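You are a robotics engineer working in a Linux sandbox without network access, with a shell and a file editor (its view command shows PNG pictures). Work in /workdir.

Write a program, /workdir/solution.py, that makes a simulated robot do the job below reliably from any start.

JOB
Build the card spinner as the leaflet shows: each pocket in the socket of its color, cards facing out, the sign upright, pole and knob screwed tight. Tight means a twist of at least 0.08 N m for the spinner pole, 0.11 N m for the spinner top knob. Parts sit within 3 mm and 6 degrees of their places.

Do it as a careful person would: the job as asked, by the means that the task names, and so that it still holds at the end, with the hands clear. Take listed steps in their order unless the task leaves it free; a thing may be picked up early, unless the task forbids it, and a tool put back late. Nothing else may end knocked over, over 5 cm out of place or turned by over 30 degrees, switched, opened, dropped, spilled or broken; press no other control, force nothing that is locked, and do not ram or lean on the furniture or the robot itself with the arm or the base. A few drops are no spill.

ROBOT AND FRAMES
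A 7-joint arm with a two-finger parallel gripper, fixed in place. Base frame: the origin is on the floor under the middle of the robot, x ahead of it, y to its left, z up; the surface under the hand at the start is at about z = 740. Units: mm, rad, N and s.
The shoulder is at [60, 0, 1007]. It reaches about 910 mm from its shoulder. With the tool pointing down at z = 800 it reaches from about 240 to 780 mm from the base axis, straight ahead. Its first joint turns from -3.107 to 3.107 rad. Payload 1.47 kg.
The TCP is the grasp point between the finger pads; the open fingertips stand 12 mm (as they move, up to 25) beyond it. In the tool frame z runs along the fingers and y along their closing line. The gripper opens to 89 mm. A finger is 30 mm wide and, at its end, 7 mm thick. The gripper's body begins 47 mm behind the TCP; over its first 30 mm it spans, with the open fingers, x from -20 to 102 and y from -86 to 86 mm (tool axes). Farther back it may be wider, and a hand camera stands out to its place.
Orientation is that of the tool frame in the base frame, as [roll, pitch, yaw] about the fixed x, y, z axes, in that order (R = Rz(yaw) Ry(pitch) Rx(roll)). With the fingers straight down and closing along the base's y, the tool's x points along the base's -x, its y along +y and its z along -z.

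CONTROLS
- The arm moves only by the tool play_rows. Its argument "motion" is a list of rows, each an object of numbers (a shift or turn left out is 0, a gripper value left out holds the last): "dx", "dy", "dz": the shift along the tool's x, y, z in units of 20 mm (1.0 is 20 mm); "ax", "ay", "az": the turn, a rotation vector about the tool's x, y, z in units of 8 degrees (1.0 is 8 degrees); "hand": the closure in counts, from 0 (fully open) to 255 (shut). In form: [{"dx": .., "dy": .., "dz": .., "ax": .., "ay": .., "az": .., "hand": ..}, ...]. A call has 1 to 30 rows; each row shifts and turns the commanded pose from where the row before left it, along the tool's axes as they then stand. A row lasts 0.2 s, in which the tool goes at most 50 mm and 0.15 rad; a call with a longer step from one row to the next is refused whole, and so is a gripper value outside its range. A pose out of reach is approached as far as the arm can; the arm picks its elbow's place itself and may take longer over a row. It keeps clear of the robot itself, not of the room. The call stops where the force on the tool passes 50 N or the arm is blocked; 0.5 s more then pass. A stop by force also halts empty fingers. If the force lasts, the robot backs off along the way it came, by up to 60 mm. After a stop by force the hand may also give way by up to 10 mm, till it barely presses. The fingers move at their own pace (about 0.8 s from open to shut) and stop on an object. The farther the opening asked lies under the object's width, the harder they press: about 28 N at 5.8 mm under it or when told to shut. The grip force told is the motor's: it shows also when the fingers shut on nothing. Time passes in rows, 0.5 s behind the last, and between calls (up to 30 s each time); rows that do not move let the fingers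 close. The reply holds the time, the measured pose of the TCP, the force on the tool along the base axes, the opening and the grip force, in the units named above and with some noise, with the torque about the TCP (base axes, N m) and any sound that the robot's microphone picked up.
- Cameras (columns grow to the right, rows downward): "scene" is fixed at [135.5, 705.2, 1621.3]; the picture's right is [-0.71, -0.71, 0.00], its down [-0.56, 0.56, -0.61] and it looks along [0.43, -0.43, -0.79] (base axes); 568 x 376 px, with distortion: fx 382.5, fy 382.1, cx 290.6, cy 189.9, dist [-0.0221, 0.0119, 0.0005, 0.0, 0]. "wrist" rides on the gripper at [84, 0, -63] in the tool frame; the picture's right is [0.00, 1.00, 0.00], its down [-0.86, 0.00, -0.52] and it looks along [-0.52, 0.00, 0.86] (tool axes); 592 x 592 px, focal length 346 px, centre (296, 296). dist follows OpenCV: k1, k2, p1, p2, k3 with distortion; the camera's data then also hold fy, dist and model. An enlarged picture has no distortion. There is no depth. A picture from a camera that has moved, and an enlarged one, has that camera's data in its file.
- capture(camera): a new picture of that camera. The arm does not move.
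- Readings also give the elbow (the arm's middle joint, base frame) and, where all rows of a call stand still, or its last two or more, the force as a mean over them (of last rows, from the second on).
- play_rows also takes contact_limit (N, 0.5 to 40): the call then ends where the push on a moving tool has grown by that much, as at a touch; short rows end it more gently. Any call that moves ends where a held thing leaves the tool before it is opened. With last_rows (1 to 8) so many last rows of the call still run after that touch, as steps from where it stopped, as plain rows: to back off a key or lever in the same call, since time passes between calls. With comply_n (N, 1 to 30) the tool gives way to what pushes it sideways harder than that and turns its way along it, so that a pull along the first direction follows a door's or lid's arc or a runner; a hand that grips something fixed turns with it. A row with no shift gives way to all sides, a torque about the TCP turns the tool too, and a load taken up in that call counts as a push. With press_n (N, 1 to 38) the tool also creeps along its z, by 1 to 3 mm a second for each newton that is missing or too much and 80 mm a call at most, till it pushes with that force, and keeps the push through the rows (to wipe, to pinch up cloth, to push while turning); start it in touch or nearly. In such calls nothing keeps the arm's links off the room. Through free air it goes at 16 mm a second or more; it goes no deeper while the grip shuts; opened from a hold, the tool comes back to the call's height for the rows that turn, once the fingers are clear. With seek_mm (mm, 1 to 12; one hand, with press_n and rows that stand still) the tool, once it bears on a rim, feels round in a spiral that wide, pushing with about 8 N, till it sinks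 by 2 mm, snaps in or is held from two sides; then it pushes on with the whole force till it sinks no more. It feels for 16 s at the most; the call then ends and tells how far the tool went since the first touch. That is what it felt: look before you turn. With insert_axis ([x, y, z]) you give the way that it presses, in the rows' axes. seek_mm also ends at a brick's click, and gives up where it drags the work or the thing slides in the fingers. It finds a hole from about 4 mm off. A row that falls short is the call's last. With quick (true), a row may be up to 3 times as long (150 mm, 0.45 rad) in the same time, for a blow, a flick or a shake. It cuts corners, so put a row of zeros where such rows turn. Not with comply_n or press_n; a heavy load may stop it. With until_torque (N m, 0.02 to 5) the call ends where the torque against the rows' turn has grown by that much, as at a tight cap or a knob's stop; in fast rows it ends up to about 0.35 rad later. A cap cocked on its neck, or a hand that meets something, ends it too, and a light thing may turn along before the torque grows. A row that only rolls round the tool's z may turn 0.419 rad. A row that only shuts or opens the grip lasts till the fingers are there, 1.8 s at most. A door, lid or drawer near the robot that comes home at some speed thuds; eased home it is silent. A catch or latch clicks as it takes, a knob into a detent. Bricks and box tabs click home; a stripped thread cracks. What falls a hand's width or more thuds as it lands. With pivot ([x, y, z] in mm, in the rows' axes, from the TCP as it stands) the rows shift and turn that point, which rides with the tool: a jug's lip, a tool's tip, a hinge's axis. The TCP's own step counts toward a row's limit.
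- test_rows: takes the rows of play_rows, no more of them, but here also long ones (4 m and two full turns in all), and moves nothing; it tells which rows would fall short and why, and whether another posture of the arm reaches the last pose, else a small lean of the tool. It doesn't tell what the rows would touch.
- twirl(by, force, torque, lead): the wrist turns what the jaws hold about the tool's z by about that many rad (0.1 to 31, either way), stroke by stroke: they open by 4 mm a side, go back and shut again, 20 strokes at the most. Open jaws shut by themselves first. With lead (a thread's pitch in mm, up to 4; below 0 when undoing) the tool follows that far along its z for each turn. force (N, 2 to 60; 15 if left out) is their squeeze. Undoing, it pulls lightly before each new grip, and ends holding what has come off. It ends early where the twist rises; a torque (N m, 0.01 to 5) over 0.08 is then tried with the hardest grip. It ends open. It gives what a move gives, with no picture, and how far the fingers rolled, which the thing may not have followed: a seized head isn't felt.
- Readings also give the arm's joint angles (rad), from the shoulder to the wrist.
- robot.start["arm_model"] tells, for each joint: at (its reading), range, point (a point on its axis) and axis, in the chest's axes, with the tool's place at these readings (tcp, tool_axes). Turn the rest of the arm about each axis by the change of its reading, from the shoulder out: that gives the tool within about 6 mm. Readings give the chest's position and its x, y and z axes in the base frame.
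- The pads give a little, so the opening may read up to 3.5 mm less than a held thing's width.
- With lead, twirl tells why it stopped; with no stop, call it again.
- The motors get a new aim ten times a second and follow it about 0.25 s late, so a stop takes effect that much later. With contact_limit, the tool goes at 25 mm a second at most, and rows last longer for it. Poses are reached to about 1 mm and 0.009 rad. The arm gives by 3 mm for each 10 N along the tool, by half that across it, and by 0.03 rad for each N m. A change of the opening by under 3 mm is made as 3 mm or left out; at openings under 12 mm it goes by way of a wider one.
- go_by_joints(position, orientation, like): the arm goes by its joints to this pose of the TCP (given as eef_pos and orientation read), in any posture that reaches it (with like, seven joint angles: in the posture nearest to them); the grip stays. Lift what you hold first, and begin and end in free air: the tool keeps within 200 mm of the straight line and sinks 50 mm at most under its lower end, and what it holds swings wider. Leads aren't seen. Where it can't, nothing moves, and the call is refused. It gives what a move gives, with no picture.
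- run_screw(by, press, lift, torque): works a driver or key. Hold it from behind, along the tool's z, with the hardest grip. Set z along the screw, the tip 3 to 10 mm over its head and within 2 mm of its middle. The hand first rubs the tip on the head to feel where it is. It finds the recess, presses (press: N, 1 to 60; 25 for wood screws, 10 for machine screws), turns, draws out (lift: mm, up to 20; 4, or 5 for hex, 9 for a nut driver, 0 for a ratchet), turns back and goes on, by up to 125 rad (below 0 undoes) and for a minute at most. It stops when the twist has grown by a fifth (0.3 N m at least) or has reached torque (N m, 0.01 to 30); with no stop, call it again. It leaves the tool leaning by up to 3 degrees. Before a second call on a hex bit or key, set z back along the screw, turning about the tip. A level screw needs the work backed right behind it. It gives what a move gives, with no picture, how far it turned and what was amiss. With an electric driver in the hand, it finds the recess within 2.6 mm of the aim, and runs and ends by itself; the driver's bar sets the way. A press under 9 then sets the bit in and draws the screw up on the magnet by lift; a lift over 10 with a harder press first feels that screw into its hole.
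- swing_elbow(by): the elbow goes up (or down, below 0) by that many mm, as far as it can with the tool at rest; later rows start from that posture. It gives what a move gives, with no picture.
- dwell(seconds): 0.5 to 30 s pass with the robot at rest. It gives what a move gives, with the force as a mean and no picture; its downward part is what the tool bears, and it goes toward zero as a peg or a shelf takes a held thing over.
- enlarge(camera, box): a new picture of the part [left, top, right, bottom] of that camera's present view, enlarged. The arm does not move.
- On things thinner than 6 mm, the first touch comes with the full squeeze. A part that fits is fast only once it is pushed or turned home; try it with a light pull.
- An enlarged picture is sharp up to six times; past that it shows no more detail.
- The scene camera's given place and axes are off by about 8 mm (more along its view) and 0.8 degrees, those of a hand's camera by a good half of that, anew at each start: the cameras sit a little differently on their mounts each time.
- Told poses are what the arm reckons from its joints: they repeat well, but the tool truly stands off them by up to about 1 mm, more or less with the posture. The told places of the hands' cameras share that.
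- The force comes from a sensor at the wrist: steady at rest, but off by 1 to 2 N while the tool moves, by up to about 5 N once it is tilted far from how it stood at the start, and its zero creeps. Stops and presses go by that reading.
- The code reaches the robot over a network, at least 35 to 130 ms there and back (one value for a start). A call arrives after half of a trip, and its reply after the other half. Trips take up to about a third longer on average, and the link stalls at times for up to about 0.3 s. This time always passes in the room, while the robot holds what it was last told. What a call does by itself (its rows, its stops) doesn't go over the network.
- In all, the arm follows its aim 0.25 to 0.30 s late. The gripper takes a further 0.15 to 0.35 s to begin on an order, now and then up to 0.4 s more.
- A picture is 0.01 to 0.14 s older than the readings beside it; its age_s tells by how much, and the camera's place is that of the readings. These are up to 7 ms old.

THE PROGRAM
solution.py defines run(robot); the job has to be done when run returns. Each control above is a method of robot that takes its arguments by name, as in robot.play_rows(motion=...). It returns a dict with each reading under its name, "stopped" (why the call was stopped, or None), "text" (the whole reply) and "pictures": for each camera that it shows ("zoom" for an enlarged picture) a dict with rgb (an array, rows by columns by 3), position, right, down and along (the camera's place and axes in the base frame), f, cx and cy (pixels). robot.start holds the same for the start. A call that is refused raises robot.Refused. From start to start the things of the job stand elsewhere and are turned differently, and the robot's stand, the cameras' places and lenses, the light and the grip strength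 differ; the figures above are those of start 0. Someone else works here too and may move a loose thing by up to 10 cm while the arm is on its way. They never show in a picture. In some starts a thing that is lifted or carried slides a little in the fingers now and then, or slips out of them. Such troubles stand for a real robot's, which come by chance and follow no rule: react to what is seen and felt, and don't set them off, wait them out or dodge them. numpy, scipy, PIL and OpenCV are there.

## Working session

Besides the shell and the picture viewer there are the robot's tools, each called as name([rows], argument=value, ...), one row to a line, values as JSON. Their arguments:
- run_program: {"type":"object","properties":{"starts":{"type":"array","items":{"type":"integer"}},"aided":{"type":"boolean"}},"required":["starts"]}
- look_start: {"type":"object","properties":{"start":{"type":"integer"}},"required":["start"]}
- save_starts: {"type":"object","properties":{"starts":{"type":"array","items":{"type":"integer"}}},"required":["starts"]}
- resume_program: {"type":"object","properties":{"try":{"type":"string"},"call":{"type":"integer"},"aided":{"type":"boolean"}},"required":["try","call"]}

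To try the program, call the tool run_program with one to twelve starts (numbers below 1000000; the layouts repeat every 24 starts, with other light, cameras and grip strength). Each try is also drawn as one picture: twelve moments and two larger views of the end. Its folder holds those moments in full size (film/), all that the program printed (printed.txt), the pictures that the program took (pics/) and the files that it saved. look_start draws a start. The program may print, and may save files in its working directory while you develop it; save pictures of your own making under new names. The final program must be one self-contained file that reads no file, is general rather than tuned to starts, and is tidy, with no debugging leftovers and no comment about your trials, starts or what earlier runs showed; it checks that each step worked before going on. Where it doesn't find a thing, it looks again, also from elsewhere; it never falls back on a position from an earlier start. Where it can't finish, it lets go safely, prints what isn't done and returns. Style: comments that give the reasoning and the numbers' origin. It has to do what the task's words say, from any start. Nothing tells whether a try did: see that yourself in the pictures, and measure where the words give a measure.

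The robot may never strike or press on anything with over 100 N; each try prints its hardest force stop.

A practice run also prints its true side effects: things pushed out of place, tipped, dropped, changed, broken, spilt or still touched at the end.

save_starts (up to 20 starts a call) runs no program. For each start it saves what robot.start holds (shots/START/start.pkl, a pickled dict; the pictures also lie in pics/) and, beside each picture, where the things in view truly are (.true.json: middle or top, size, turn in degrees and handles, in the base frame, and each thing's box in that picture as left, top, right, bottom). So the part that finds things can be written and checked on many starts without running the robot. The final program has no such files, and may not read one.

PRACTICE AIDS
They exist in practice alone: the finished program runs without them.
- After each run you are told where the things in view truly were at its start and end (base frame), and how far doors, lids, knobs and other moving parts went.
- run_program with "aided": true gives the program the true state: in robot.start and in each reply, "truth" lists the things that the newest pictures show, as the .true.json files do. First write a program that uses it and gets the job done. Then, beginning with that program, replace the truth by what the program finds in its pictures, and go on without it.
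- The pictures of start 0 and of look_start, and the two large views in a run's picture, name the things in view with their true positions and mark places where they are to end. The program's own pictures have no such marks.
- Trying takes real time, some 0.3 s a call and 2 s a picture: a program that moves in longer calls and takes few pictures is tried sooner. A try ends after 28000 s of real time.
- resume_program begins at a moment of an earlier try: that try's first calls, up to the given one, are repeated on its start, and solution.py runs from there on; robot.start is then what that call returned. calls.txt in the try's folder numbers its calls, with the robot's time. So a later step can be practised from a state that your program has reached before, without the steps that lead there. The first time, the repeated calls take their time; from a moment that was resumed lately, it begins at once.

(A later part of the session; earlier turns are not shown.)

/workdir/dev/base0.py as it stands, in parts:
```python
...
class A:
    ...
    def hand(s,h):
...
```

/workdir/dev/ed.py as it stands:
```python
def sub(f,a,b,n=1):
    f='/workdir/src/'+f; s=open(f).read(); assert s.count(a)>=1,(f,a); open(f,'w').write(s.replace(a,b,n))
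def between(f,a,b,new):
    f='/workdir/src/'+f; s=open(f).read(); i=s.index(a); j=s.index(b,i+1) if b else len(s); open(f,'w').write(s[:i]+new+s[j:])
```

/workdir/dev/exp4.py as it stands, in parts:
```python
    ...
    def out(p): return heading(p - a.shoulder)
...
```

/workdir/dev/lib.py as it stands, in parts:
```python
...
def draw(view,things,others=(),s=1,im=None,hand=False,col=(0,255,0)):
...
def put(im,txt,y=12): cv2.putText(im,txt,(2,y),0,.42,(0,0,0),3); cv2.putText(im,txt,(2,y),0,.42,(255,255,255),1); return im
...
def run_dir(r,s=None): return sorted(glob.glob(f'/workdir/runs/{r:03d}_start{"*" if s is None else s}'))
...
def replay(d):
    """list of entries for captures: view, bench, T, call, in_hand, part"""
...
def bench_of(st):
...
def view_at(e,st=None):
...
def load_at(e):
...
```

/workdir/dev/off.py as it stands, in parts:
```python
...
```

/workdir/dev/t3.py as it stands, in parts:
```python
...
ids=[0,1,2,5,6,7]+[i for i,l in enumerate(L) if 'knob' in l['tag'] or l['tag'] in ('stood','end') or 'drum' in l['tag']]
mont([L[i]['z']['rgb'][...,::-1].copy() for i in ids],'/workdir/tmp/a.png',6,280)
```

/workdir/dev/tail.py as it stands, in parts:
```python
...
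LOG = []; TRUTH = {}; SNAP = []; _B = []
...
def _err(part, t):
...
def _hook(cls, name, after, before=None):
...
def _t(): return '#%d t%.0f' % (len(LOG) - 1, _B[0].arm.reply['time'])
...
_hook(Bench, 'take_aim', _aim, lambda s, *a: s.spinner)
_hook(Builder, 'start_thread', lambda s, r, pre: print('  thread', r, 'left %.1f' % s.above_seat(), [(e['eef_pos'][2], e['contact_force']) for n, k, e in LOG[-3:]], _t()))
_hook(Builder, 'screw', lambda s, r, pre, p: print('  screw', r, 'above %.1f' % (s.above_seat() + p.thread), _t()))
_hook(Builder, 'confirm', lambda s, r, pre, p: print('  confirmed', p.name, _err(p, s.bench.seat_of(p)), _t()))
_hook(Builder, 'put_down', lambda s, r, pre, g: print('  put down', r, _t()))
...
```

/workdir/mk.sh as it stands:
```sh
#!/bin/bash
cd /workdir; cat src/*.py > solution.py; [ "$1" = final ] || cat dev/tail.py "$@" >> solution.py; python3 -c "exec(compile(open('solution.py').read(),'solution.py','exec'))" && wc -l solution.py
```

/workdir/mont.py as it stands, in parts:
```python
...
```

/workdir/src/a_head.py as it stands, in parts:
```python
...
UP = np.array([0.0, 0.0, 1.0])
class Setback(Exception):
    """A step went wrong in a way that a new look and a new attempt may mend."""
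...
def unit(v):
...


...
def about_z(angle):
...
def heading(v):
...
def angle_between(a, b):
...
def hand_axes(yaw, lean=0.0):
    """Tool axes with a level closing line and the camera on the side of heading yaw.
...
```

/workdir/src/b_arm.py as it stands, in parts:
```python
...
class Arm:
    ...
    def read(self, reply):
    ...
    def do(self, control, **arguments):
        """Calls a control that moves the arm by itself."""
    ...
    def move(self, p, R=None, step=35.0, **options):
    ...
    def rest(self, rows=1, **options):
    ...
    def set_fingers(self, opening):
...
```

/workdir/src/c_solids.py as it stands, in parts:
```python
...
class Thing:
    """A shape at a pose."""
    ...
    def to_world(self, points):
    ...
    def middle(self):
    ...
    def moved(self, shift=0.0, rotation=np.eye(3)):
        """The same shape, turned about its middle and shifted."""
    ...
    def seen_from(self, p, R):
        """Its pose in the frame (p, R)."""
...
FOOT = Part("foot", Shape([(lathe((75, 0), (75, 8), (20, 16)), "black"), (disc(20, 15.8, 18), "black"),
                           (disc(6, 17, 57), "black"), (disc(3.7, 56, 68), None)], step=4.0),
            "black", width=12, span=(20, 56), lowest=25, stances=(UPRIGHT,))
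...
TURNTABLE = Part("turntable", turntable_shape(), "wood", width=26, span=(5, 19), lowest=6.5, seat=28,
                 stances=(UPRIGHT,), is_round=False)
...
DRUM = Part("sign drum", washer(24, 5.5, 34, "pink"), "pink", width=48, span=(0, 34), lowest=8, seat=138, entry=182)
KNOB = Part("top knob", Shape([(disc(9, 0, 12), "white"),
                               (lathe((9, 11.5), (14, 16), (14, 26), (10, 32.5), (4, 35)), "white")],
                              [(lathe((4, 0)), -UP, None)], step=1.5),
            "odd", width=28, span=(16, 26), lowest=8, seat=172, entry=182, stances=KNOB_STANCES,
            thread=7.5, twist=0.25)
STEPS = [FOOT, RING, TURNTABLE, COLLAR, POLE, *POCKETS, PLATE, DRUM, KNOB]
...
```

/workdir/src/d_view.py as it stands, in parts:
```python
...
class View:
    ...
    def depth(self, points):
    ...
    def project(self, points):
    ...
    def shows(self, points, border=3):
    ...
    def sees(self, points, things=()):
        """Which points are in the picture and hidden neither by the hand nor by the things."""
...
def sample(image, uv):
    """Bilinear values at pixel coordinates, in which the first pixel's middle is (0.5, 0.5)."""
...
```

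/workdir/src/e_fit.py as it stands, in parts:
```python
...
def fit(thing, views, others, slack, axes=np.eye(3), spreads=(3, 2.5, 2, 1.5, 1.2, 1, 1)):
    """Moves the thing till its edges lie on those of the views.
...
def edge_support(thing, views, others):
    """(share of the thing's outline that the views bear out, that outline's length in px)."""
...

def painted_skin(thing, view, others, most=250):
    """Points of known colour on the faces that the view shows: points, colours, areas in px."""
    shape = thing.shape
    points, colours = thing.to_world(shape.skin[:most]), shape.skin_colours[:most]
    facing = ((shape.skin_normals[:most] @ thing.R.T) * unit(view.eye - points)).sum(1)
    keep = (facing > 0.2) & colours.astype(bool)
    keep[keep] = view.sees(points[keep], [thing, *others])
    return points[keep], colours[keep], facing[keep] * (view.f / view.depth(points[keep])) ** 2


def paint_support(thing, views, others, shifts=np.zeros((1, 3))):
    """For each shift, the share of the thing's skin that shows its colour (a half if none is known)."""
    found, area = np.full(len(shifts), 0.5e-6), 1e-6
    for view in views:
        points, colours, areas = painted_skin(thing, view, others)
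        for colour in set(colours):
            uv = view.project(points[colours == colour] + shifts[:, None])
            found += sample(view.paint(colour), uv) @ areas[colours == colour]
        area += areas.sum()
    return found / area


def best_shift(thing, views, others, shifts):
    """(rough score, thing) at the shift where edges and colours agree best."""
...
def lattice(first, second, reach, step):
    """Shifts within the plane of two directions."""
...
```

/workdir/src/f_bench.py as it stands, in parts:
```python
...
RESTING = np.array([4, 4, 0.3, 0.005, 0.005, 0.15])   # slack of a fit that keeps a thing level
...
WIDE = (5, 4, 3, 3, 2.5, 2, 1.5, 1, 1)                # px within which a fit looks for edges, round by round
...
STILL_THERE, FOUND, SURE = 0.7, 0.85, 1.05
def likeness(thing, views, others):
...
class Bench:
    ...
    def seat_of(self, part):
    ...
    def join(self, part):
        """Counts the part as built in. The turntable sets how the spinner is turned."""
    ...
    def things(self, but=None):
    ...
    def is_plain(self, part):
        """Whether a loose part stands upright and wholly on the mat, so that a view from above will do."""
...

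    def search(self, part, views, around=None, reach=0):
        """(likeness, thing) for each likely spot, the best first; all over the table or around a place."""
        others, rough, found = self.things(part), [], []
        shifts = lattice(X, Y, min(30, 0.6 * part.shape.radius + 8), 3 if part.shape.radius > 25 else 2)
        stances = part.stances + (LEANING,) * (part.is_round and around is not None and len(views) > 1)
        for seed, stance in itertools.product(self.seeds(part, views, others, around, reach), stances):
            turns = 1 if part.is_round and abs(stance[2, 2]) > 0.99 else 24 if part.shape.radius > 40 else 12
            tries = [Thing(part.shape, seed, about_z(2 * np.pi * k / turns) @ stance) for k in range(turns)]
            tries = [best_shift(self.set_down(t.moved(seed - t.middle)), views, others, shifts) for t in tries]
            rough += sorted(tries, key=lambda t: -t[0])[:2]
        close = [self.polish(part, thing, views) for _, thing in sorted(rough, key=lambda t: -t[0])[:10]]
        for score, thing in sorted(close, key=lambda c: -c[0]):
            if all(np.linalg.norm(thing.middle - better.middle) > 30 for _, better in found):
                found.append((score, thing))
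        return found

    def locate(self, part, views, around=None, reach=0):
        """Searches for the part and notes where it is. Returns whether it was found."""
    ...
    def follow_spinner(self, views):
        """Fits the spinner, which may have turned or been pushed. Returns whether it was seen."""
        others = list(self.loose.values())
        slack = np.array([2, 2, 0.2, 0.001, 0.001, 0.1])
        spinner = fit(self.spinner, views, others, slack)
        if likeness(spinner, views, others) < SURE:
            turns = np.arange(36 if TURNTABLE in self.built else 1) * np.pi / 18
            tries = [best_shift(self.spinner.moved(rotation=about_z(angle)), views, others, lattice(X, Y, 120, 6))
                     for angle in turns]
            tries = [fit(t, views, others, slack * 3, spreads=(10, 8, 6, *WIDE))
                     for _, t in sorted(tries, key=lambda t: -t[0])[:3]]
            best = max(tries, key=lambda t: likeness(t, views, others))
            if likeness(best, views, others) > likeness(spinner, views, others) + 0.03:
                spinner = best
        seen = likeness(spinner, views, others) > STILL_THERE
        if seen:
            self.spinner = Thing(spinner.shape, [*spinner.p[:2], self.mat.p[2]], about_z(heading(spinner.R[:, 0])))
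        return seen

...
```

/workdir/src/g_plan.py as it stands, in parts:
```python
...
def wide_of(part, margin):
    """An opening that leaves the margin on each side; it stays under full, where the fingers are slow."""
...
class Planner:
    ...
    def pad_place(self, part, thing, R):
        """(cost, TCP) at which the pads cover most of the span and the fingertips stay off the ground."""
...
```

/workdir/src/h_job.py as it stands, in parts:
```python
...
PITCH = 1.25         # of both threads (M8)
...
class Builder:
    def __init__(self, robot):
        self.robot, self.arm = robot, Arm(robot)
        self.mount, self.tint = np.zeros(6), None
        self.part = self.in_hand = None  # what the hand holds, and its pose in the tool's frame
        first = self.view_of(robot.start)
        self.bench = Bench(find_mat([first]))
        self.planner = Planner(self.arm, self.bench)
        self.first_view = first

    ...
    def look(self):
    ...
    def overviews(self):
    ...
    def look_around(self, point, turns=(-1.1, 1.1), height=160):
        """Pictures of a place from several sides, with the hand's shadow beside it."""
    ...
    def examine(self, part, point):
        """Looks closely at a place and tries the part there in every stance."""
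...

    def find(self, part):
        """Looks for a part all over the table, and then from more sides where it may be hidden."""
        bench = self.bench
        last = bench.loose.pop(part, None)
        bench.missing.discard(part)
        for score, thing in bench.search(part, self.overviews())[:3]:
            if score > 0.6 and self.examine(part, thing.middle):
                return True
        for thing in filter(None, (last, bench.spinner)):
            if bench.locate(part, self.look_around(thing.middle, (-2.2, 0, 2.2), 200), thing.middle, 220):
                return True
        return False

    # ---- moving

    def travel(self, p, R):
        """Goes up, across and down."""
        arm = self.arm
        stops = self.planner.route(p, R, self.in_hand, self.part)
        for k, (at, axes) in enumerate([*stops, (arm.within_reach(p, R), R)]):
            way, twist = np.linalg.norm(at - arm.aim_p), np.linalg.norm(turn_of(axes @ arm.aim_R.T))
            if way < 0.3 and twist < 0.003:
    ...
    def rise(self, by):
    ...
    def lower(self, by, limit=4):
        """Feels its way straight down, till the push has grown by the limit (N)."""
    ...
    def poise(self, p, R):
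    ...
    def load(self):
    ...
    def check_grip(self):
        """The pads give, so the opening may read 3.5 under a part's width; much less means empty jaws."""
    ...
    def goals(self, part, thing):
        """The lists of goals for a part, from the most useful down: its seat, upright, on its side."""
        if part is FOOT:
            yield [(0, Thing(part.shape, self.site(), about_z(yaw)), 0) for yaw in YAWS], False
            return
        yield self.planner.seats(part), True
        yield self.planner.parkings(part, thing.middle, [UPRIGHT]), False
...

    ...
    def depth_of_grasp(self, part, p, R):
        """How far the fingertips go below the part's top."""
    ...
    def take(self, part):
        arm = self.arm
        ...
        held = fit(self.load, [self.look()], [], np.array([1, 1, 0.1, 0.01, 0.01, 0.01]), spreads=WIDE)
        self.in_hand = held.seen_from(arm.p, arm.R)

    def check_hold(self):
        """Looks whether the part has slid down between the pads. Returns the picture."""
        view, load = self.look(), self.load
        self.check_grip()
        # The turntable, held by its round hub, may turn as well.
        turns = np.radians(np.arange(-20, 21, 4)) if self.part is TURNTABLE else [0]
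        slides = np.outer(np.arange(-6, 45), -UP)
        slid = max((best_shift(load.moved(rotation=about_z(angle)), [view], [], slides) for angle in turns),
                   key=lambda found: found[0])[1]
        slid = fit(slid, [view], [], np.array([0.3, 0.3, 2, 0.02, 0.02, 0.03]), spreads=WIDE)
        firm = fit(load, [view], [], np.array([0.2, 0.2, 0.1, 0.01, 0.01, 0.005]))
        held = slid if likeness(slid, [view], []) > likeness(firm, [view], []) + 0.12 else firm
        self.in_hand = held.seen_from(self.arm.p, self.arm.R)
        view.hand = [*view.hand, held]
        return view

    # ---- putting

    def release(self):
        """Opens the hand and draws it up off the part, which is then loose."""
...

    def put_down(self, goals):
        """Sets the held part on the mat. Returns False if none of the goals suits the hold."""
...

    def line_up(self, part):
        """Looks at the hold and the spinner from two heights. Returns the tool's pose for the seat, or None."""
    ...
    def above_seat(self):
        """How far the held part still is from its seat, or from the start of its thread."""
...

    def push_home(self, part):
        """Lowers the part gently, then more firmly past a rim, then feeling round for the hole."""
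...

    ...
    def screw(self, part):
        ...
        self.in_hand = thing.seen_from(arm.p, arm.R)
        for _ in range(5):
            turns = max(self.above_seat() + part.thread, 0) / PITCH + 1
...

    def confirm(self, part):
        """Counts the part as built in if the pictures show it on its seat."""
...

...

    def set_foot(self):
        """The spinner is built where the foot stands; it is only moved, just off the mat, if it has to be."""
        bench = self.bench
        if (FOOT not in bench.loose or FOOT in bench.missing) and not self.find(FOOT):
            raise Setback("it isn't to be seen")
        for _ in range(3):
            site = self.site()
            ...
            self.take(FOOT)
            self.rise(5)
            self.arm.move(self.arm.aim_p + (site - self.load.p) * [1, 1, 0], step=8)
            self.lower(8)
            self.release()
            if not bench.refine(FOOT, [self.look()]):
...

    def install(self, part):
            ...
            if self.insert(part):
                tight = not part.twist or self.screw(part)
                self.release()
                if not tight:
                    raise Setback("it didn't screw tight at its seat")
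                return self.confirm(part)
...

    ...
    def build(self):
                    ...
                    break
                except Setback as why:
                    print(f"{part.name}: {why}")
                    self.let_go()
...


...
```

```bash
cd /workdir/dev && cat slides.py | head -50; python3 slides.py 14 2>&1 | cut -c1-200 | tail -30; grep -n "TRUTH moved" ../runs/014_start{74,72,52}/out.txt | cut -c1-200; awk '/== red pocket/{f=1} /== sign plate/{f=0} f' ../runs/014_start74/out.txt | cut -c1-190
```

```text
from lib import *
for d in sum([run_dir(int(r)) for r in sys.argv[1].split(',')],[]):
    L=pickle.load(open(d+'/log.pkl','rb')); last=None; n=0; secs=0
    for i,(name,kw,e) in enumerate(L):
        if 'eef_pos' not in e: continue
        p=np.array(e['eef_pos']); R=Rotation.from_euler('xyz',e['orientation']).as_matrix()
        t=e.get('truth',[]); t=t['things'] if isinstance(t,dict) else t
        if 'left the tool' in e['text']: print(d[-7:],i,'SLIP',last and last[0],'z',p[2],'t',e['time'],'held since',since,re.search('in row \d+',e['text'])[0] if (re:=__import__('re')) else '',len(kw['motion']))
        c=[x for x in t if x['name'] in NAMES and abs(NAMES[x['name']].width-1-e['opening'])<4 and e['finger_force']>10 and np.linalg.norm(x['centre']-p)<(75 if 'pocket' in x['name'] or 'pole' in x['name'] else 45)]
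        if not c: last=None; continue
        x=min(c,key=lambda x:np.linalg.norm(x['centre']-p)); loc=(x['centre']-p)@R
        if last and last[0]==x['name']:
            dl=loc-last[1]
            if np.linalg.norm(dl)>2.2: print(d[-7:],i,x['name'],'tool',dl.round(1),'world',(R@dl).round(1),'tilt',last[2],'->',x['tilt'],'moved',(p-last[3]).round(),'dt %.1f'%(e['time']-since),list(kw)[1:])
        else: since=e['time']
        last=(x['name'],loc,x['tilt'],p)
/workdir/dev/slides.py:8: SyntaxWarning: invalid escape sequence '\d'
  if 'left the tool' in e['text']: print(d[-7:],i,'SLIP',last and last[0],'z',p[2],'t',e['time'],'held since',since,re.search('in row \d+',e['text'])[0] if (re:=__import__('re')) else '',len(kw['motio
start52 47 spinner foot tool [ 5.6 -0.  -1. ] world [4.1 3.7 1. ] tilt 0 -> 0 moved [-36. -15.  -1.] dt 4.1 []
start52 246 green card pocket tool [0.9 0.3 7.4] world [-0.   0.9 -7.4] tilt 0 -> 1 moved [-2. 65.  8.] dt 5.4 ['like', 'orientation']
start74 285 SLIP red card pocket z 973.2 t 462.2 held since 458.4 in row 5 5
start74 323 SLIP red card pocket z 944.0 t 513.7 held since 509.9 in row 4 5
start93 47 spinner foot tool [15.4 -0.8  1. ] world [14.8  4.3  0.2] tilt 0 -> 0 moved [-67. -11.  -0.] dt 5.3 []
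start93 87 spinner foot tool [ 2.8  0.8 -0.4] world [2.5 1.4 0.4] tilt 0 -> 0 moved [-20.  -1.  -0.] dt 4.1 []
start93 475 spinner top knob tool [-0.7  0.6  3.7] world [ 0.6  3.  -2.2] tilt 90 -> 1 moved [ 38. 334.  74.] dt 6.4 ['like', 'orientation']
Traceback (most recent call last):
<unknown>:2: SyntaxWarning: invalid escape sequence '\d'
<unknown>:1: SyntaxWarning: invalid escape sequence '\d'
  File "/workdir/dev/slides.py", line 8, in <module>
    if 'left the tool' in e['text']: print(d[-7:],i,'SLIP',last and last[0],'z',p[2],'t',e['time'],'held since',since,re.search('in row \d+',e['text'])[0] if (re:=__import__('re')) else '',len(kw['mot
                                                                                                                      ~~~~~~~~~~~~~~~~~~~~~~~~~~~~~~~~~^^^
TypeError: 'NoneType' object is not subscriptable
../runs/014_start74/out.txt:170:      TRUTH moved sign plate [187.0, 287.0, 753.0] -> [197.0, 290.0, 753.0] yaw 59.0 tilt 0
../runs/014_start74/out.txt:171:      TRUTH moved sign plate [197.0, 290.0, 753.0] -> [238.0, 302.0, 753.0] yaw 62.0 tilt 0
== red pocket #269 t443 cpu 53
  refine red pocket True 1.33 err [ 0.4 -1.1 -0.3] tilt 0/0 yaw -44.1/-44 #275 t450
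  refine red pocket True 1.30 err [ 0.4 -1.  -0.3] tilt 0/0 yaw -44.0/-44 #278 t452
  lower left -0.5 drift [ 0.1 -0.2] F [0.5 0.5 1. ]  #280 t457
  took red pocket o 68.0 held [15.37  0.18 71.77] err [ 1.  -0.3 -0.3] tilt 0/0 yaw -43.9/-44 lean -15 q [ 0.53  0.45 -0.    1.97  0.16  0.48  2.73] #284 t460
      #285 play_rows [570.3, 303.8, 973.2] F [0.5, 0.8, 0.7] o 57.3 ['heard: thud', 'stopped in row 5: the held thing left the tool; the commanded pose is now the measured one']
red pocket: it slipped out of the fingers
== red pocket #286 t463 cpu 54
  search red pocket 3 views ['1.27', '0.68'] err [-0.2 -1.5 -0.3] tilt 0/0 yaw -43.5/-44 #297 t476
  search red pocket 2 views ['1.23', '0.71', '0.60'] err [-0.2 -1.2 -0.2] tilt 0/0 yaw -44.0/-44 #305 t489
  find red pocket True #305 t489
  refine red pocket True 1.33 err [-0.2 -1.2 -0.2] tilt 0/0 yaw -43.9/-44 #310 t499
  refine red pocket True 1.31 err [-0.1 -1.1 -0.1] tilt 0/0 yaw -43.8/-44 #313 t502
  lower left 0.4 drift [ 0.3 -0.5] F [0.5 0.5 0.7]  #318 t508
  took red pocket o 68.0 held [15.87  0.35 72.63] err [ 0.4 -0.8 -0.3] tilt 1/0 yaw -43.8/-44 lean -15 q [0.53 0.44 0.   1.98 0.15 0.47 2.74] #322 t512
      #323 play_rows [570.0, 304.0, 944.0] F [0.5, 0.4, 0.9] o 8.0 ['stopped in row 4: the held thing left the tool; the commanded pose is now the measured one']
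red pocket: it slipped out of the fingers
== red pocket #324 t515 cpu 60
  search red pocket 3 views ['1.27', '0.67', '0.50'] err [ 0.2 -0.8 -0.3] tilt 0/0 yaw -42.7/-43 #335 t528
  search red pocket 2 views ['1.23', '0.68'] err [ 0.2 -0.6 -0.2] tilt 0/0 yaw -43.2/-43 #343 t539
  find red pocket True #343 t539
  refine red pocket True 1.32 err [ 0.7 -0.7 -0.2] tilt 0/0 yaw -43.0/-43 #348 t549
  refine red pocket True 1.31 err [ 0.5 -0.5 -0.3] tilt 0/0 yaw -42.9/-43 #351 t551
  lower left -0.2 drift [ 0.1 -0.2] F [0.2 0.6 0.8]  #356 t558
  took red pocket o 68.0 held [17.17  0.02 72.77] err [-0.2 -0.4 -0.4] tilt 0/0 yaw -43.1/-43 lean -15 q [0.52 0.44 0.02 1.98 0.15 0.47 2.73] #362 t562
  hold 1.27 (was 1.22) shift [ 0.1 -0.4  0.2] turn 0.1 err [ 0.7 -0.9  0.2] tilt 0/0 yaw -175.9/-176 #368 t571
  spinner True 1.21 moved [-0.3  0.5] err [ 0.1 -0.2] yaw -176.0/-176.0 #368 t571
  aim [0.  0.1] rel err [-0.6  0.8]
  hold 1.26 (was 1.26) shift [-0. -0.  0.] turn 0.1 err [ 0.7 -0.9 -0.4] tilt 0/0 yaw -175.9/-176 #371 t573
  spinner True 1.18 moved [-0.1 -0. ] err [ 0.1 -0.1] yaw -176.1/-176.0 #371 t573
  aim [0. 0.] rel err [-0.6  0.8]
  lower left -0.3 drift [-0.6 -0.1] F [-0.3 -0.6  2.3] touch #376 t579
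  spinner True 1.14 moved [-0.2 -0.1] err [-0.1 -0.2] yaw -175.7/-176.0 #381 t583
  seated True 1.30 len 1248 off [-0.12 -0.22  0.06]
  confirmed red pocket err [ 0.8 -0.9 -0.2] tilt 0/0 yaw -175.7/-176 #381 t583
```

```bash
cd /workdir/dev && sed -i "s/re.search('in row \\\\d+',e\['text'\])\[0\] if (re:=__import__('re')) else '',len(kw\['motion'\])/name/" slides.py && python3 slides.py 14 2>&1 | cut -c1-200 | tail -4; python3 - <<'E'
from lib import *
d=run_dir(14,74)[0]
L=pickle.load(open(d+'/log.pkl','rb')); print([k for k in L[531][2]], L[531][2]['text'][-400:])
E=[e for e in replay(d) if e['call'] in (515,518)]
b=bench_of(E[1]['st']); vs=[view_at(e) for e in E]
for v,e in zip(vs,E): v.hand=[*v.hand,load_at(e)]
ims=[]
for k in range(4):
    t=fit(b.spinner.moved(rotation=about_z(k*np.pi/2)),vs,list(b.loose.values()),np.array([2, 2, 0.2, 0.001, 0.001, 0.1]))
    print(k,likeness(t,vs,list(b.loose.values())),edge_support(t,vs,[]),paint_support(t,vs,[]))
cv2.imwrite('/tmp/a.png',np.hstack([draw(v,[b.spinner]) for v in vs]))
E
```

```text
start93 47 spinner foot tool [15.4 -0.8  1. ] world [14.8  4.3  0.2] tilt 0 -> 0 moved [-67. -11.  -0.] dt 5.3 []
start93 87 spinner foot tool [ 2.8  0.8 -0.4] world [2.5 1.4 0.4] tilt 0 -> 0 moved [-20.  -1.  -0.] dt 4.1 []
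start93 475 spinner top knob tool [-0.7  0.6  3.7] world [ 0.6  3.  -2.2] tilt 90 -> 1 moved [ 38. 334.  74.] dt 6.4 ['like', 'orientation']
start93 522 SLIP spinner top knob z 955.0 t 786.2 held since 682.4 go_by_joints
['stopped', 'text', 'time', 'eef_pos', 'orientation', 'contact_force', 'mean force', 'wrist_torque', 'opening', 'finger_force', 'joint angles', 'elbow', 'chest position', 'chest axes', 'fingers rolled', 'strokes', 'truth', 'pictures'] 9, 966.3]
orientation: [3.136, -0.005, -1.77]
contact_force: [-0.3, 0.0, 1.2]
mean force: [-0.33, 0.04, 1.14]
wrist_torque: [0.01, -0.05, -0.01]
opening: 41.6
finger_force: 0.0
joint angles: [0.51, -0.021, 0.344, 2.065, 0.01, 1.103, 2.618]
elbow: [89.1, 37.0, 1301.0]
chest position: [0.0, 0.2, 1007.1]
chest axes: [[1.0, 0.0, 0.0], [0.0, 1.0, 0.0], [0.0, 0.0, 1.0]]
fingers rolled: 15.708
strokes: 6
0 1.0255883579869751 (np.float64(0.7195767428387698), np.float64(2413.2695515969217)) [0.62]
1 1.0514563281600537 (np.float64(0.7196595078429054), np.float64(2413.1383328130814)) [0.68]
2 0.9439595880511279 (np.float64(0.7195702959928163), np.float64(2412.537078023697)) [0.46]
3 1.0721062493349514 (np.float64(0.719625183436241), np.float64(2413.0699341163936)) [0.72]
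```

View /tmp/a.png

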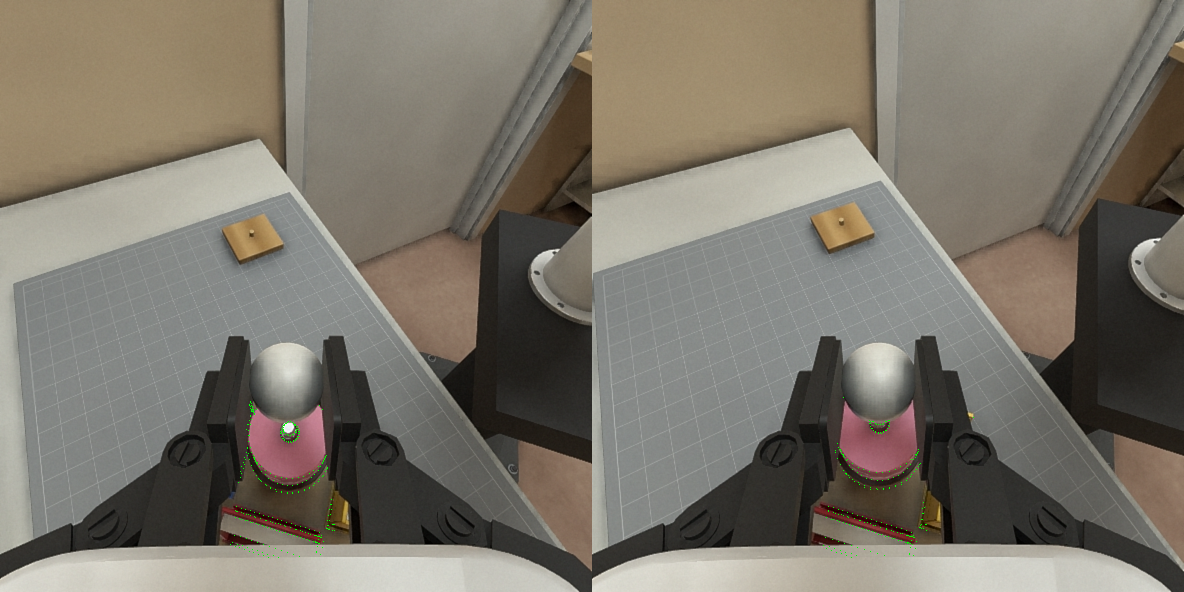

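```bash
cd /workdir/dev && cat > /tmp/e1.py <<'E'
import sys; sys.path.insert(0,'/workdir/dev')
from ed import *
sub('e_fit.py','def painted_skin(thing, view, others, most=250):','def painted_skin(thing, view, others, most):')
sub('e_fit.py','painted_skin(thing, view, others)\n        for colour','painted_skin(thing, view, others, 250 if len(shifts) > 1 else 2000)\n        for colour')
sub('f_bench.py','likeness(spinner, views, others) + 0.03','likeness(spinner, views, others) + 0.06')
sub('c_solids.py','seat=172, entry=182','seat=172.5, entry=182')
sub('h_job.py',"""        self.part = self.in_hand = None  # what the hand holds, and its pose in the tool's frame
""","""        self.part = self.in_hand = None  # what the hand holds, and its pose in the tool's frame
        self.last_down = None            # the way down, in that frame, when the hold was last seen
""")
sub('h_job.py',"""        self.in_hand = held.seen_from(arm.p, arm.R)

    def check_hold""","""        self.in_hand, self.last_down = held.seen_from(arm.p, arm.R), -arm.R[2]

    def check_hold""")
between('h_job.py','    def check_hold','    # ---- putting','''    def check_hold(self):
        """Looks whether the part has slid between the pads. Returns the picture."""
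        arm, view, load = self.arm, self.look(), self.load
        self.check_grip()
        # Its weight draws it down, however the hand leant at the time. The turntable may turn as well.
        swung = angle_between(arm.R @ self.last_down, -UP)
        downs = unit(np.linspace(-UP, arm.R @ self.last_down, int(swung / 0.15) + 1))
        slides = (np.arange(-6, 45)[:, None, None] * downs).reshape(-1, 3)
        turns = np.radians(np.arange(-20, 21, 4)) if self.part is TURNTABLE else [0]
        slid = max((best_shift(load.moved(rotation=about_z(angle)), [view], [], slides) for angle in turns),
                   key=lambda found: found[0])[1]
        slid = fit(slid, [view], [], np.array([0.3 + swung, 0.3 + swung, 2, 0.02, 0.02, 0.03]), spreads=WIDE)
        firm = fit(load, [view], [], np.array([0.2, 0.2, 0.1, 0.01, 0.01, 0.005]))
        held = slid if likeness(slid, [view], []) > likeness(firm, [view], []) + 0.12 else firm
        self.in_hand, self.last_down = held.seen_from(arm.p, arm.R), -arm.R[2]
        view.hand = [*view.hand, held]
        return view

''')
between('h_job.py','    def release','    def put_down','''    def open_hand(self):
        part = self.part
        self.bench.loose[part] = self.load
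        self.part = self.in_hand = None
        self.arm.set_fingers(wide_of(part, 6))
        self.arm.rest()

    def draw_off(self, part):
        self.rise(max(self.depth_of_grasp(part, self.arm.p, self.arm.R), part.entry - part.seat) + 25)

    def release(self):
        """Opens the hand and draws it up off the part, which is then loose."""
        part = self.part
        self.open_hand()
        self.draw_off(part)

''')
between('h_job.py','    def push_home','    def confirm','''    def is_caught(self):
        """Whether the held part resists a light pull, as it does once it is in its thread."""
        arm, start = self.arm, self.arm.p
        # The spinner weighs up to 20 N, so this doesn't lift it.
        arm.move(start + 5 * UP, step=1, contact_limit=6)
        self.check_grip()
        caught = arm.p[2] - start[2] < 3
        if caught:
            arm.move(arm.aim_p + (start - arm.p) * UP)
        return caught

    def push_home(self, part):
        """Lowers the part gently, then more firmly past a rim, then feeling round for the hole."""
        for limit, seek in ((4, False), (8, False), (4, True), (4, True)):
            if seek:
                self.arm.rest(3, press_n=8, seek_mm=4, insert_axis=(-self.arm.R[2]).tolist())
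            # A picture hardly tells how high the knob hangs in the hand, so a thread is judged by feel.
            self.lower(self.above_seat() + (12 if part.thread else 5), limit)
            if part.thread and self.is_caught():
                return True
            if part.thread or self.above_seat() > 1.5:
                self.check_hold()
            if not part.thread and self.above_seat() < 1.5:
                return self.above_seat() > -4
            if self.above_seat() > part.entry - part.seat + (12 if part.thread else 3):
                break
        return False

    def insert(self, part):
        """Brings the part onto its seat, or into its thread. Returns False if the hold won't do."""
        slide = part.entry - part.seat
        if part.thread and np.linalg.norm(self.load.p - self.bench.seat_of(part).p) < 15 and self.is_caught():
            return True
        for _ in range(2):
            seat = self.line_up(part)
            if not seat:
                break
            self.poise(seat[0] + (slide + 10) * UP, seat[1])
            if self.push_home(part):
                return True
            self.rise(slide - self.above_seat() + 25)
            self.check_grip()
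        return False

    def screw(self, part):
        """Lets go, comes upright onto the part's axis and twirls it. Returns whether it came tight."""
        arm, bench = self.arm, self.bench
        self.open_hand()
        thing = Thing(part.shape, bench.seat_of(part).p + part.thread * UP)
        R = hand_axes(heading(arm.R[:, 1]) + np.pi / 2)
        self.poise(self.planner.pad_place(part, thing, R)[1], R)
        # Off the axis, the turning jaws would shove the spinner about.
        thing = fit(thing, [self.look()], bench.things(part), np.array([1, 1, 0.1, 0.003, 0.003, 0.001]), spreads=WIDE)
        self.poise(self.planner.pad_place(part, thing, R)[1], R)
        bench.loose[part] = thing.moved(-part.thread * UP)
        left = 2 * np.pi * part.thread / PITCH
        while left > -15:
            reply = arm.do("twirl", by=min(max(left, 0) + 6, 31), force=15, torque=part.twist, lead=PITCH)
            if "rose to the torque" in reply["text"]:
                return True
            left -= max(reply["fingers rolled"], 3)
        return False

''')
sub('h_job.py','''                tight = not part.twist or self.screw(part)
                self.release()
                if not tight:
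''','''                tight = self.screw(part) if part.thread else self.open_hand() or True
                self.draw_off(part)
                if not tight:
''')
sub('h_job.py','''            self.rise(5)
            self.arm.move(self.arm.aim_p + (site - self.load.p) * [1, 1, 0], step=8)
            self.lower(8)
''','''            self.rise(15)
            self.arm.move(self.arm.aim_p + (site - self.load.p) * [1, 1, 0], step=8)
            self.lower(25, limit=10)
''')
sub('h_job.py','except Setback as why:\n                    print(f"{part.name}','except (Setback, self.robot.Refused) as why:\n                    print(f"{part.name}')
E
python3 /tmp/e1.py && python3 - <<'E'
s=open('/workdir/dev/tail.py').read()
a=s.index("_hook(Builder, 'start_thread'"); b=s.index("_hook(Builder, 'confirm'")
s=s[:a]+"""_hook(Builder, 'is_caught', lambda s, r, pre: print('  caught', r, 'left %.1f' % s.above_seat(), [(e['eef_pos'][2], e['contact_force']) for n, k, e in LOG[-3:]], _t()))
_hook(Builder, 'screw', lambda s, r, pre, p: print('  screw', r, _err(p, s.bench.loose[p]), _t()))
"""+s[b:]
open('/workdir/dev/tail.py','w').write(s)
E
cd /workdir && ./mk.sh && python3 -c "import solution"; cd dev; python3 - <<'E'
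from lib import *
d=run_dir(14,74)[0]
E=[e for e in replay(d) if e['call'] in (515,518)]
b=bench_of(E[1]['st']); vs=[view_at(e) for e in E]
for v,e in zip(vs,E): v.hand=[*v.hand,load_at(e)]
for k in range(4):
    t=fit(b.spinner.moved(rotation=about_z(k*np.pi/2)),vs,list(b.loose.values()),np.array([2, 2, 0.2, 0.001, 0.001, 0.1]))
    print(k,likeness(t,vs,list(b.loose.values())),paint_support(t,vs,[]))
# knob hold in 93
d=run_dir(14,93)[0]
R=replay(d)
e0=[e for e in R if e['call']<=473][-1]
for e in R:
  if e['call'] in (477,):
    o=Builder.__new__(Builder)
    class A: p=e['p'];R=e['R'];opening=e['o']
    o.arm=A;o.part=KNOB;o.in_hand=Thing(KNOB.shape,*e['st']['in_hand']);o.last_down=-e0['R'][2];v=view_at(e);o.look=lambda:v
    print(o.load.middle-e['T']['spinner top knob']['centre']); o.check_hold(); v.hand=v.hand[:2]; print(o.load.middle-e['T']['spinner top knob']['centre'],likeness(o.load,[v],[]))
L=pickle.load(open(d+'/log.pkl','rb'))
for i in range(44,52): print(i,L[i][0],L[i][2].get('eef_pos'),L[i][2].get('contact_force'))
E
```

```text
1843 solution.py
0 1.0578677688201013 [0.69]
1 1.0952967495816557 [0.76]
2 1.0346400598345902 [0.64]
3 1.0105812528516414 [0.59]
[-0.6  -2.23  3.05]
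[-0.6   0.66 -2.03] 0.9951534343765027
44 play_rows [748.2, 165.8, 800.6] [-1.1, 0.1, 0.1]
45 capture None None
46 play_rows [748.2, 165.8, 800.6] [3.9, 1.1, -6.2]
47 play_rows [681.4, 154.5, 800.4] [6.4, -0.8, -7.9]
48 play_rows [681.0, 154.5, 800.3] [1.9, -1.7, 0.2]
49 play_rows [679.3, 155.7, 800.6] [-0.2, 0.0, 0.2]
50 play_rows [679.3, 155.6, 800.5] [-0.2, 0.2, 0.1]
51 play_rows [680.4, 155.7, 893.9] [0.1, -0.3, 0.4]
```

```bash
cd /workdir && python3 - <<'E'
import glob,re,collections
S=collections.defaultdict(list)
for f in sorted(glob.glob('runs/01[34]_*/out.txt')):
    cur=None
    for l in open(f):
        if l.startswith('=='): cur=l.split('#')[0][3:].strip()
        m=re.match(r'  seated (\w+) ([\d.]+) len (\d+) off \[(.*)\]',l)
        if m: S[cur].append('%s%s/%.1f'%('' if m[1]=='True' else '!',m[2],sum(float(x)**2 for x in m[4].split())**.5))
for k,v in S.items(): print(k,' '.join(v))
E
grep -h "rel err" runs/014_start{74,72,52}/out.txt | sed 's/.*rel err//' | tr -d '\n' | cut -c1-1500; echo; grep -h "lower left" runs/014_start{74,72,52}/out.txt | awk '{print $3}' | tr '\n' ' '
```

```text
bearing ring 1.38/0.4 1.38/0.6 1.41/0.1 1.33/0.3 1.36/1.1 1.39/1.3 1.39/0.2 1.36/0.2
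turntable 1.28/0.1 1.17/0.1 1.35/0.2 1.26/0.3 1.31/0.2 1.26/0.1 1.31/0.1 1.29/0.1
brass collar 1.26/0.3 1.33/0.8 1.33/0.9 1.32/0.7 1.31/0.2 1.34/0.8 1.37/0.2 1.36/0.7
pole 0.95/1.4 0.93/0.1 1.03/0.7 1.01/0.6 1.04/0.5 1.04/0.5 0.98/0.2 1.04/0.4
yellow pocket 1.22/1.6 1.22/0.2 1.28/0.0 1.19/1.3 1.25/0.2 1.29/0.2 1.25/0.5
green pocket 1.17/0.6 1.24/0.3 1.26/0.6 1.24/1.5 1.25/1.1 1.24/1.1 1.29/0.8
blue pocket 1.27/0.6 1.30/0.3 1.26/0.4 1.30/0.3 1.27/0.6 1.29/0.3 1.26/0.4
red pocket 1.30/0.3 1.29/0.3 1.26/0.4 1.26/0.5 1.28/0.5 1.30/0.3 1.28/0.5
sign plate 1.19/0.6 1.28/0.7 1.35/0.4 1.28/0.5 1.29/0.7 1.31/0.9 1.33/0.1
sign drum 1.28/1.0 1.30/0.2 1.34/0.7 1.26/0.3 1.28/0.3 1.26/0.5 1.27/0.3
top knob 1.12/2.7 0.84/0.4 1.10/0.5 1.01/0.7 1.03/0.5 0.85/0.3
 [-0.4 -0.6] [-0.9 -0.5] [-1.  -0.2] [1.2 0.1] [0.4 0.2] [1.6 0.4] [1.  0.9] [-0.  -0.5] [-0.4 -0.4] [ 0.1 -0.4] [ 0.4 -1.4] [-0.6 -0.4] [-0.  -0.3] [-0.6  0.8] [-0.6  0.8] [0.1 0.4] [-0.3  1. ] [-0.5  0.9] [-0.1  0.9] [-1.8  0.7] [-1.6  0.7] [-1.5 -0.5] [-1.3  0.2] [-0.4  0.6] [-0.   0.1] [ 0.5 -0.6] [ 0.7 -0.4] [-0.1 -0.4] [0.3 0.2] [-1.5 -0.2] [-0.8 -0. ] [ 0.7 -0.3] [0.1 0.2] [1.1 0.1] [0.2 0.6] [-0.7  0.2] [-0.1  0.3] [-0.6  0.5] [-0.3 -0.5] [ 0.  -0.7] [-0.1 -0.3] [ 0.  -0.1] [-0.4 -0.1] [0.6 1.1] [0.7 0.4] [0.8 1.1] [1.1 1.3] [-0.2  0.7] [-0.5  1.2] [-1.1 -0.6] [-0.2 -0.3] [ 0.6 -1.5] [-0.  -1.4] [-0.  -0.2] [ 0.7 -0.2] [-0.2 -0.6] [0.6 0. ] [1.5 0.1] [ 0.2 -0.2] [0.4 0.1]

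0.3 21.5 -0.3 -0.5 -0.5 -0.6 -0.3 -0.3 -0.4 0.3 -0.7 0.0 -1.1 -0.4 -0.2 -0.5 0.4 -0.2 -0.3 0.8 -0.7 -0.6 -0.4 -0.0 1.9 1.2 0.1 0.4 -0.9 -1.2 -0.5 0.1 0.1 -0.5 0.3 -0.8 0.6 -1.2 -0.1 -0.1 -0.7 -0.0 -0.1 -0.1 -0.3 -0.4 -0.4 9.8 0.8 1.1 -0.3 8.0 -0.3 0.0 0.4 -0.6 -0.0 -0.2 -0.2 -0.6 -0.6 -0.8 -0.6 -1.1 -0.1 0.1 -0.6 -0.3 -0.1 0.2 -0.8 31.0 -0.4 0.3 11.6 -0.1 9.7 -0.0 0.9 
```

```bash
cd /workdir/dev && cat > /tmp/e2.py <<'E'
import sys; sys.path.insert(0,'/workdir/dev')
from ed import *
sub('h_job.py','self.rise(15)\n','self.rise(20)\n')
sub('h_job.py','self.lower(25, limit=10)','self.lower(30, limit=10)')
sub('h_job.py','''                tight = self.screw(part) if part.thread else self.open_hand() or True
''','''                self.open_hand()
                tight = not part.thread or self.screw(part)
''')
sub('h_job.py','''        """Lets go, comes upright onto the part's axis and twirls it. Returns whether it came tight."""
        arm, bench = self.arm, self.bench
        self.open_hand()
''','''        """Brings the open hand upright onto the part's axis and twirls it. Returns whether it came tight."""
        arm, bench = self.arm, self.bench
''')
between('f_bench.py','        if likeness(spinner, views, others) < SURE:','        seen = likeness(spinner','''        if likeness(spinner, views, others) < SURE:
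            turns = np.arange(36 if TURNTABLE in self.built else 1) * np.pi / 18
            tries = [best_shift(self.spinner.moved(rotation=about_z(angle)), views, others, lattice(X, Y, 120, 6))
                     for angle in turns]
            tries = [fit(t, views, others, slack * 3, spreads=(10, 8, 6, *WIDE))
                     for _, t in sorted(tries, key=lambda t: -t[0])[:5]]
            # Only the colours tell quarter turns apart, so the farther a turn, the more proof it needs.
            spinner = max([spinner, *tries], key=lambda t: likeness(t, views, others) - 0.03 * (t is not spinner)
                          - 0.06 * angle_between(t.R[:, 0], self.spinner.R[:, 0]))
''')
sub('f_bench.py','''        for score, thing in sorted(close, key=lambda c: -c[0]):
''','''        if part is not FOOT and part in STEPS and part.mate in self.built:
            close.append(self.over_seat(part, views))
        for score, thing in sorted(close, key=lambda c: -c[0]):
''')
sub('f_bench.py','''    def search(self''','''    def over_seat(self, part, views):
        """(likeness, thing) for the part on its seat or part of the way down to it."""
        others, rises = self.things(part), np.outer(np.arange(part.entry - part.seat), UP)
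        thing = fit(best_shift(self.seat_of(part), views, others, rises)[1], views, others, RESTING / 4)
        return likeness(thing, views, others), thing

    def search(self''')
between('h_job.py','    def find(self','    # ---- moving','''    def find(self, part):
        """Looks for a part all over the table, and then from more sides where it may be hidden."""
        bench = self.bench
        last = bench.loose.pop(part, None)
        bench.missing.discard(part)
        for score, thing in bench.search(part, self.overviews())[:3]:
            if score > 0.6 and self.examine(part, thing.middle):
                return True
        for thing in filter(None, (last, bench.spinner)):
            if bench.locate(part, self.look_around(thing.middle, (-2.2, 0, 2.2), 200), thing.middle, 220):
                return True
        return False

''')
between('h_job.py','    def set_foot','        for _ in range(3):','''    def set_foot(self):
        """The spinner is built where the foot stands; it is only moved, just off the mat, if it has to be."""
        bench = self.bench
''')
between('h_job.py','''        if part is FOOT:
            return self.set_foot()''','        for _ in range(5):','''        bench = self.bench
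        known = part in bench.loose and part not in bench.missing
        if not (known and (bench.is_plain(part) or self.examine(part, bench.loose[part].middle)) or self.find(part)):
            raise Setback("it isn't to be seen")
        if part is FOOT:
            return self.set_foot()
        if not part.thread and np.linalg.norm(bench.loose[part].p - bench.seat_of(part).p) < 3:
            return self.confirm(part)
''')
E
python3 /tmp/e2.py && cd /workdir && ./mk.sh && python3 -c "import solution"; cd dev; python3 - <<'E'
from lib import *
ims=[]
for s in (93,74,72,52):
    d=run_dir(14,s)[0]
    R=replay(d); c=[]
    for e in R:
        st=e['st']
        if not st or st['tint'] is None: continue
        t=load_at(e) if st['part']=='sign drum' else bench_of(st).loose.get(DRUM)
        if t is None: continue
        v=view_at(e)
        if v.shows(t.middle[None])[0] and v.depth(t.middle)<260: c.append((v.depth(t.middle),e['call'],v,t))
    c.sort(key=lambda x:x[0])
    for dep,call,v,t in (c[:6:2]+c[6:8]+c[:2])[:5]:
        cc=v.project(t.middle); r=v.f*38/dep; sc=240/(2*r)
        A=np.array([[sc,0,120-cc[0]*sc],[0,sc,120-cc[1]*sc]])
        ims.append(put(cv2.warpAffine(v.rgb[...,::-1].copy(),A,(240,240),flags=cv2.INTER_CUBIC),'%d #%d d%.0f'%(s,call,dep)))
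cv2.imwrite('/tmp/a.png',np.vstack([np.hstack(ims[i:i+5]) for i in range(0,len(ims),5)]))
E
```

```text
1852 solution.py
```

View /tmp/a.png

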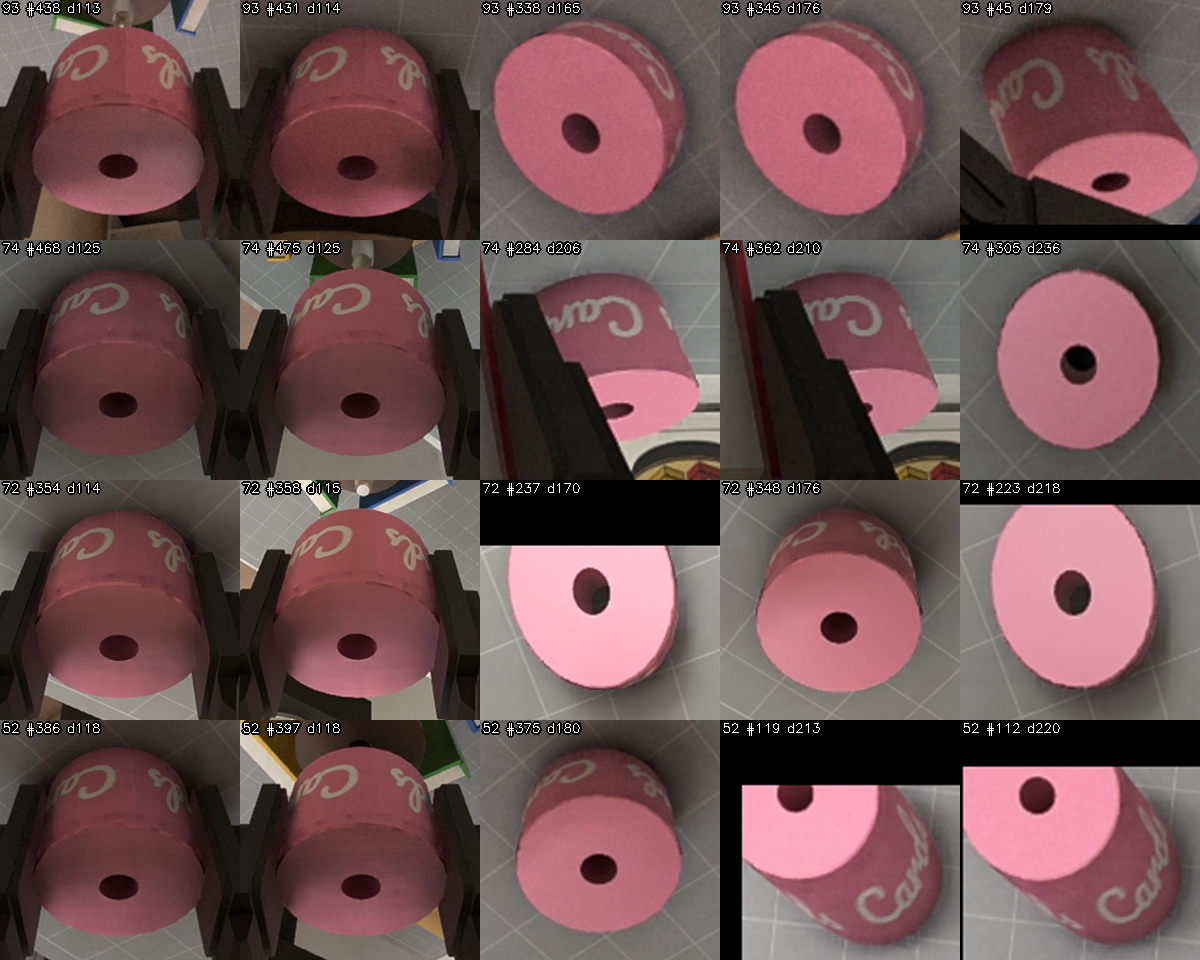

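```bash
cd /workdir/dev && cat > u1.py <<'E'
from lib import *
def unroll(t,v,others=()):
    th=np.radians(np.arange(0,360,1.0)); z=np.arange(33.75,0,-.5)
    n=np.stack([np.cos(th),np.sin(th),0*th],1)
    P=t.to_world(24*n[None]+z[:,None,None]*UP)
    face=((n@t.R.T)[None]*unit(v.eye-P)).sum(-1)
    ok=(face>.25)&v.sees(P.reshape(-1,3),others).reshape(face.shape)
    return sample(v.rgb,v.project(P)),sample(v.log,v.project(P)),ok
data=[]
for r in (12,13,14):
  for d in run_dir(r):
    try: R=replay(d)
    except Exception as x: print(d,x); continue
    for e in R:
        st=e['st']
        if not st or st.get('tint') is None or 'missing' not in st: continue
        try:
            b=bench_of(st); t=load_at(e) if st['part']=='sign drum' else b.loose.get(DRUM)
        except Exception: continue
        if t is None: continue
        v=view_at(e)
        if not(v.shows(t.middle[None])[0] and v.depth(t.middle)<300): continue
        if st['part'] and st['part']!='sign drum': v.hand=[*v.hand,load_at(e)]
        t=fit(t,[v],b.things(DRUM),RESTING)
        if likeness(t,[v],b.things(DRUM))<1: continue
        rgb,lg,ok=unroll(t,v,b.things(DRUM))
        if ok.mean()>.15: data.append((d[-10:],e['call'],v.depth(t.middle),rgb,lg,ok,st['part']=='sign drum'))
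pickle.dump(data,open('/tmp/unroll.pkl','wb')); print(len(data))
ims=[]
for n,c,dep,rgb,lg,ok,h in data[::max(1,len(data)//30)][:30]:
    k=int(np.degrees(np.angle((ok.sum(0)*np.exp(1j*np.radians(np.arange(360)))).sum())))
    im=np.roll(rgb*ok[...,None],100-k,1)[:,:200]
    ims.append(put(cv2.resize(im[...,::-1].astype(np.uint8),(240,102)),'%s %d %.0f'%(n,c,dep)))
while len(ims)%5: ims.append(0*ims[0])
cv2.imwrite('/tmp/a.png',np.vstack([np.hstack(ims[i:i+5]) for i in range(0,len(ims),5)]))
E
python3 u1.py
```

```text
179
```

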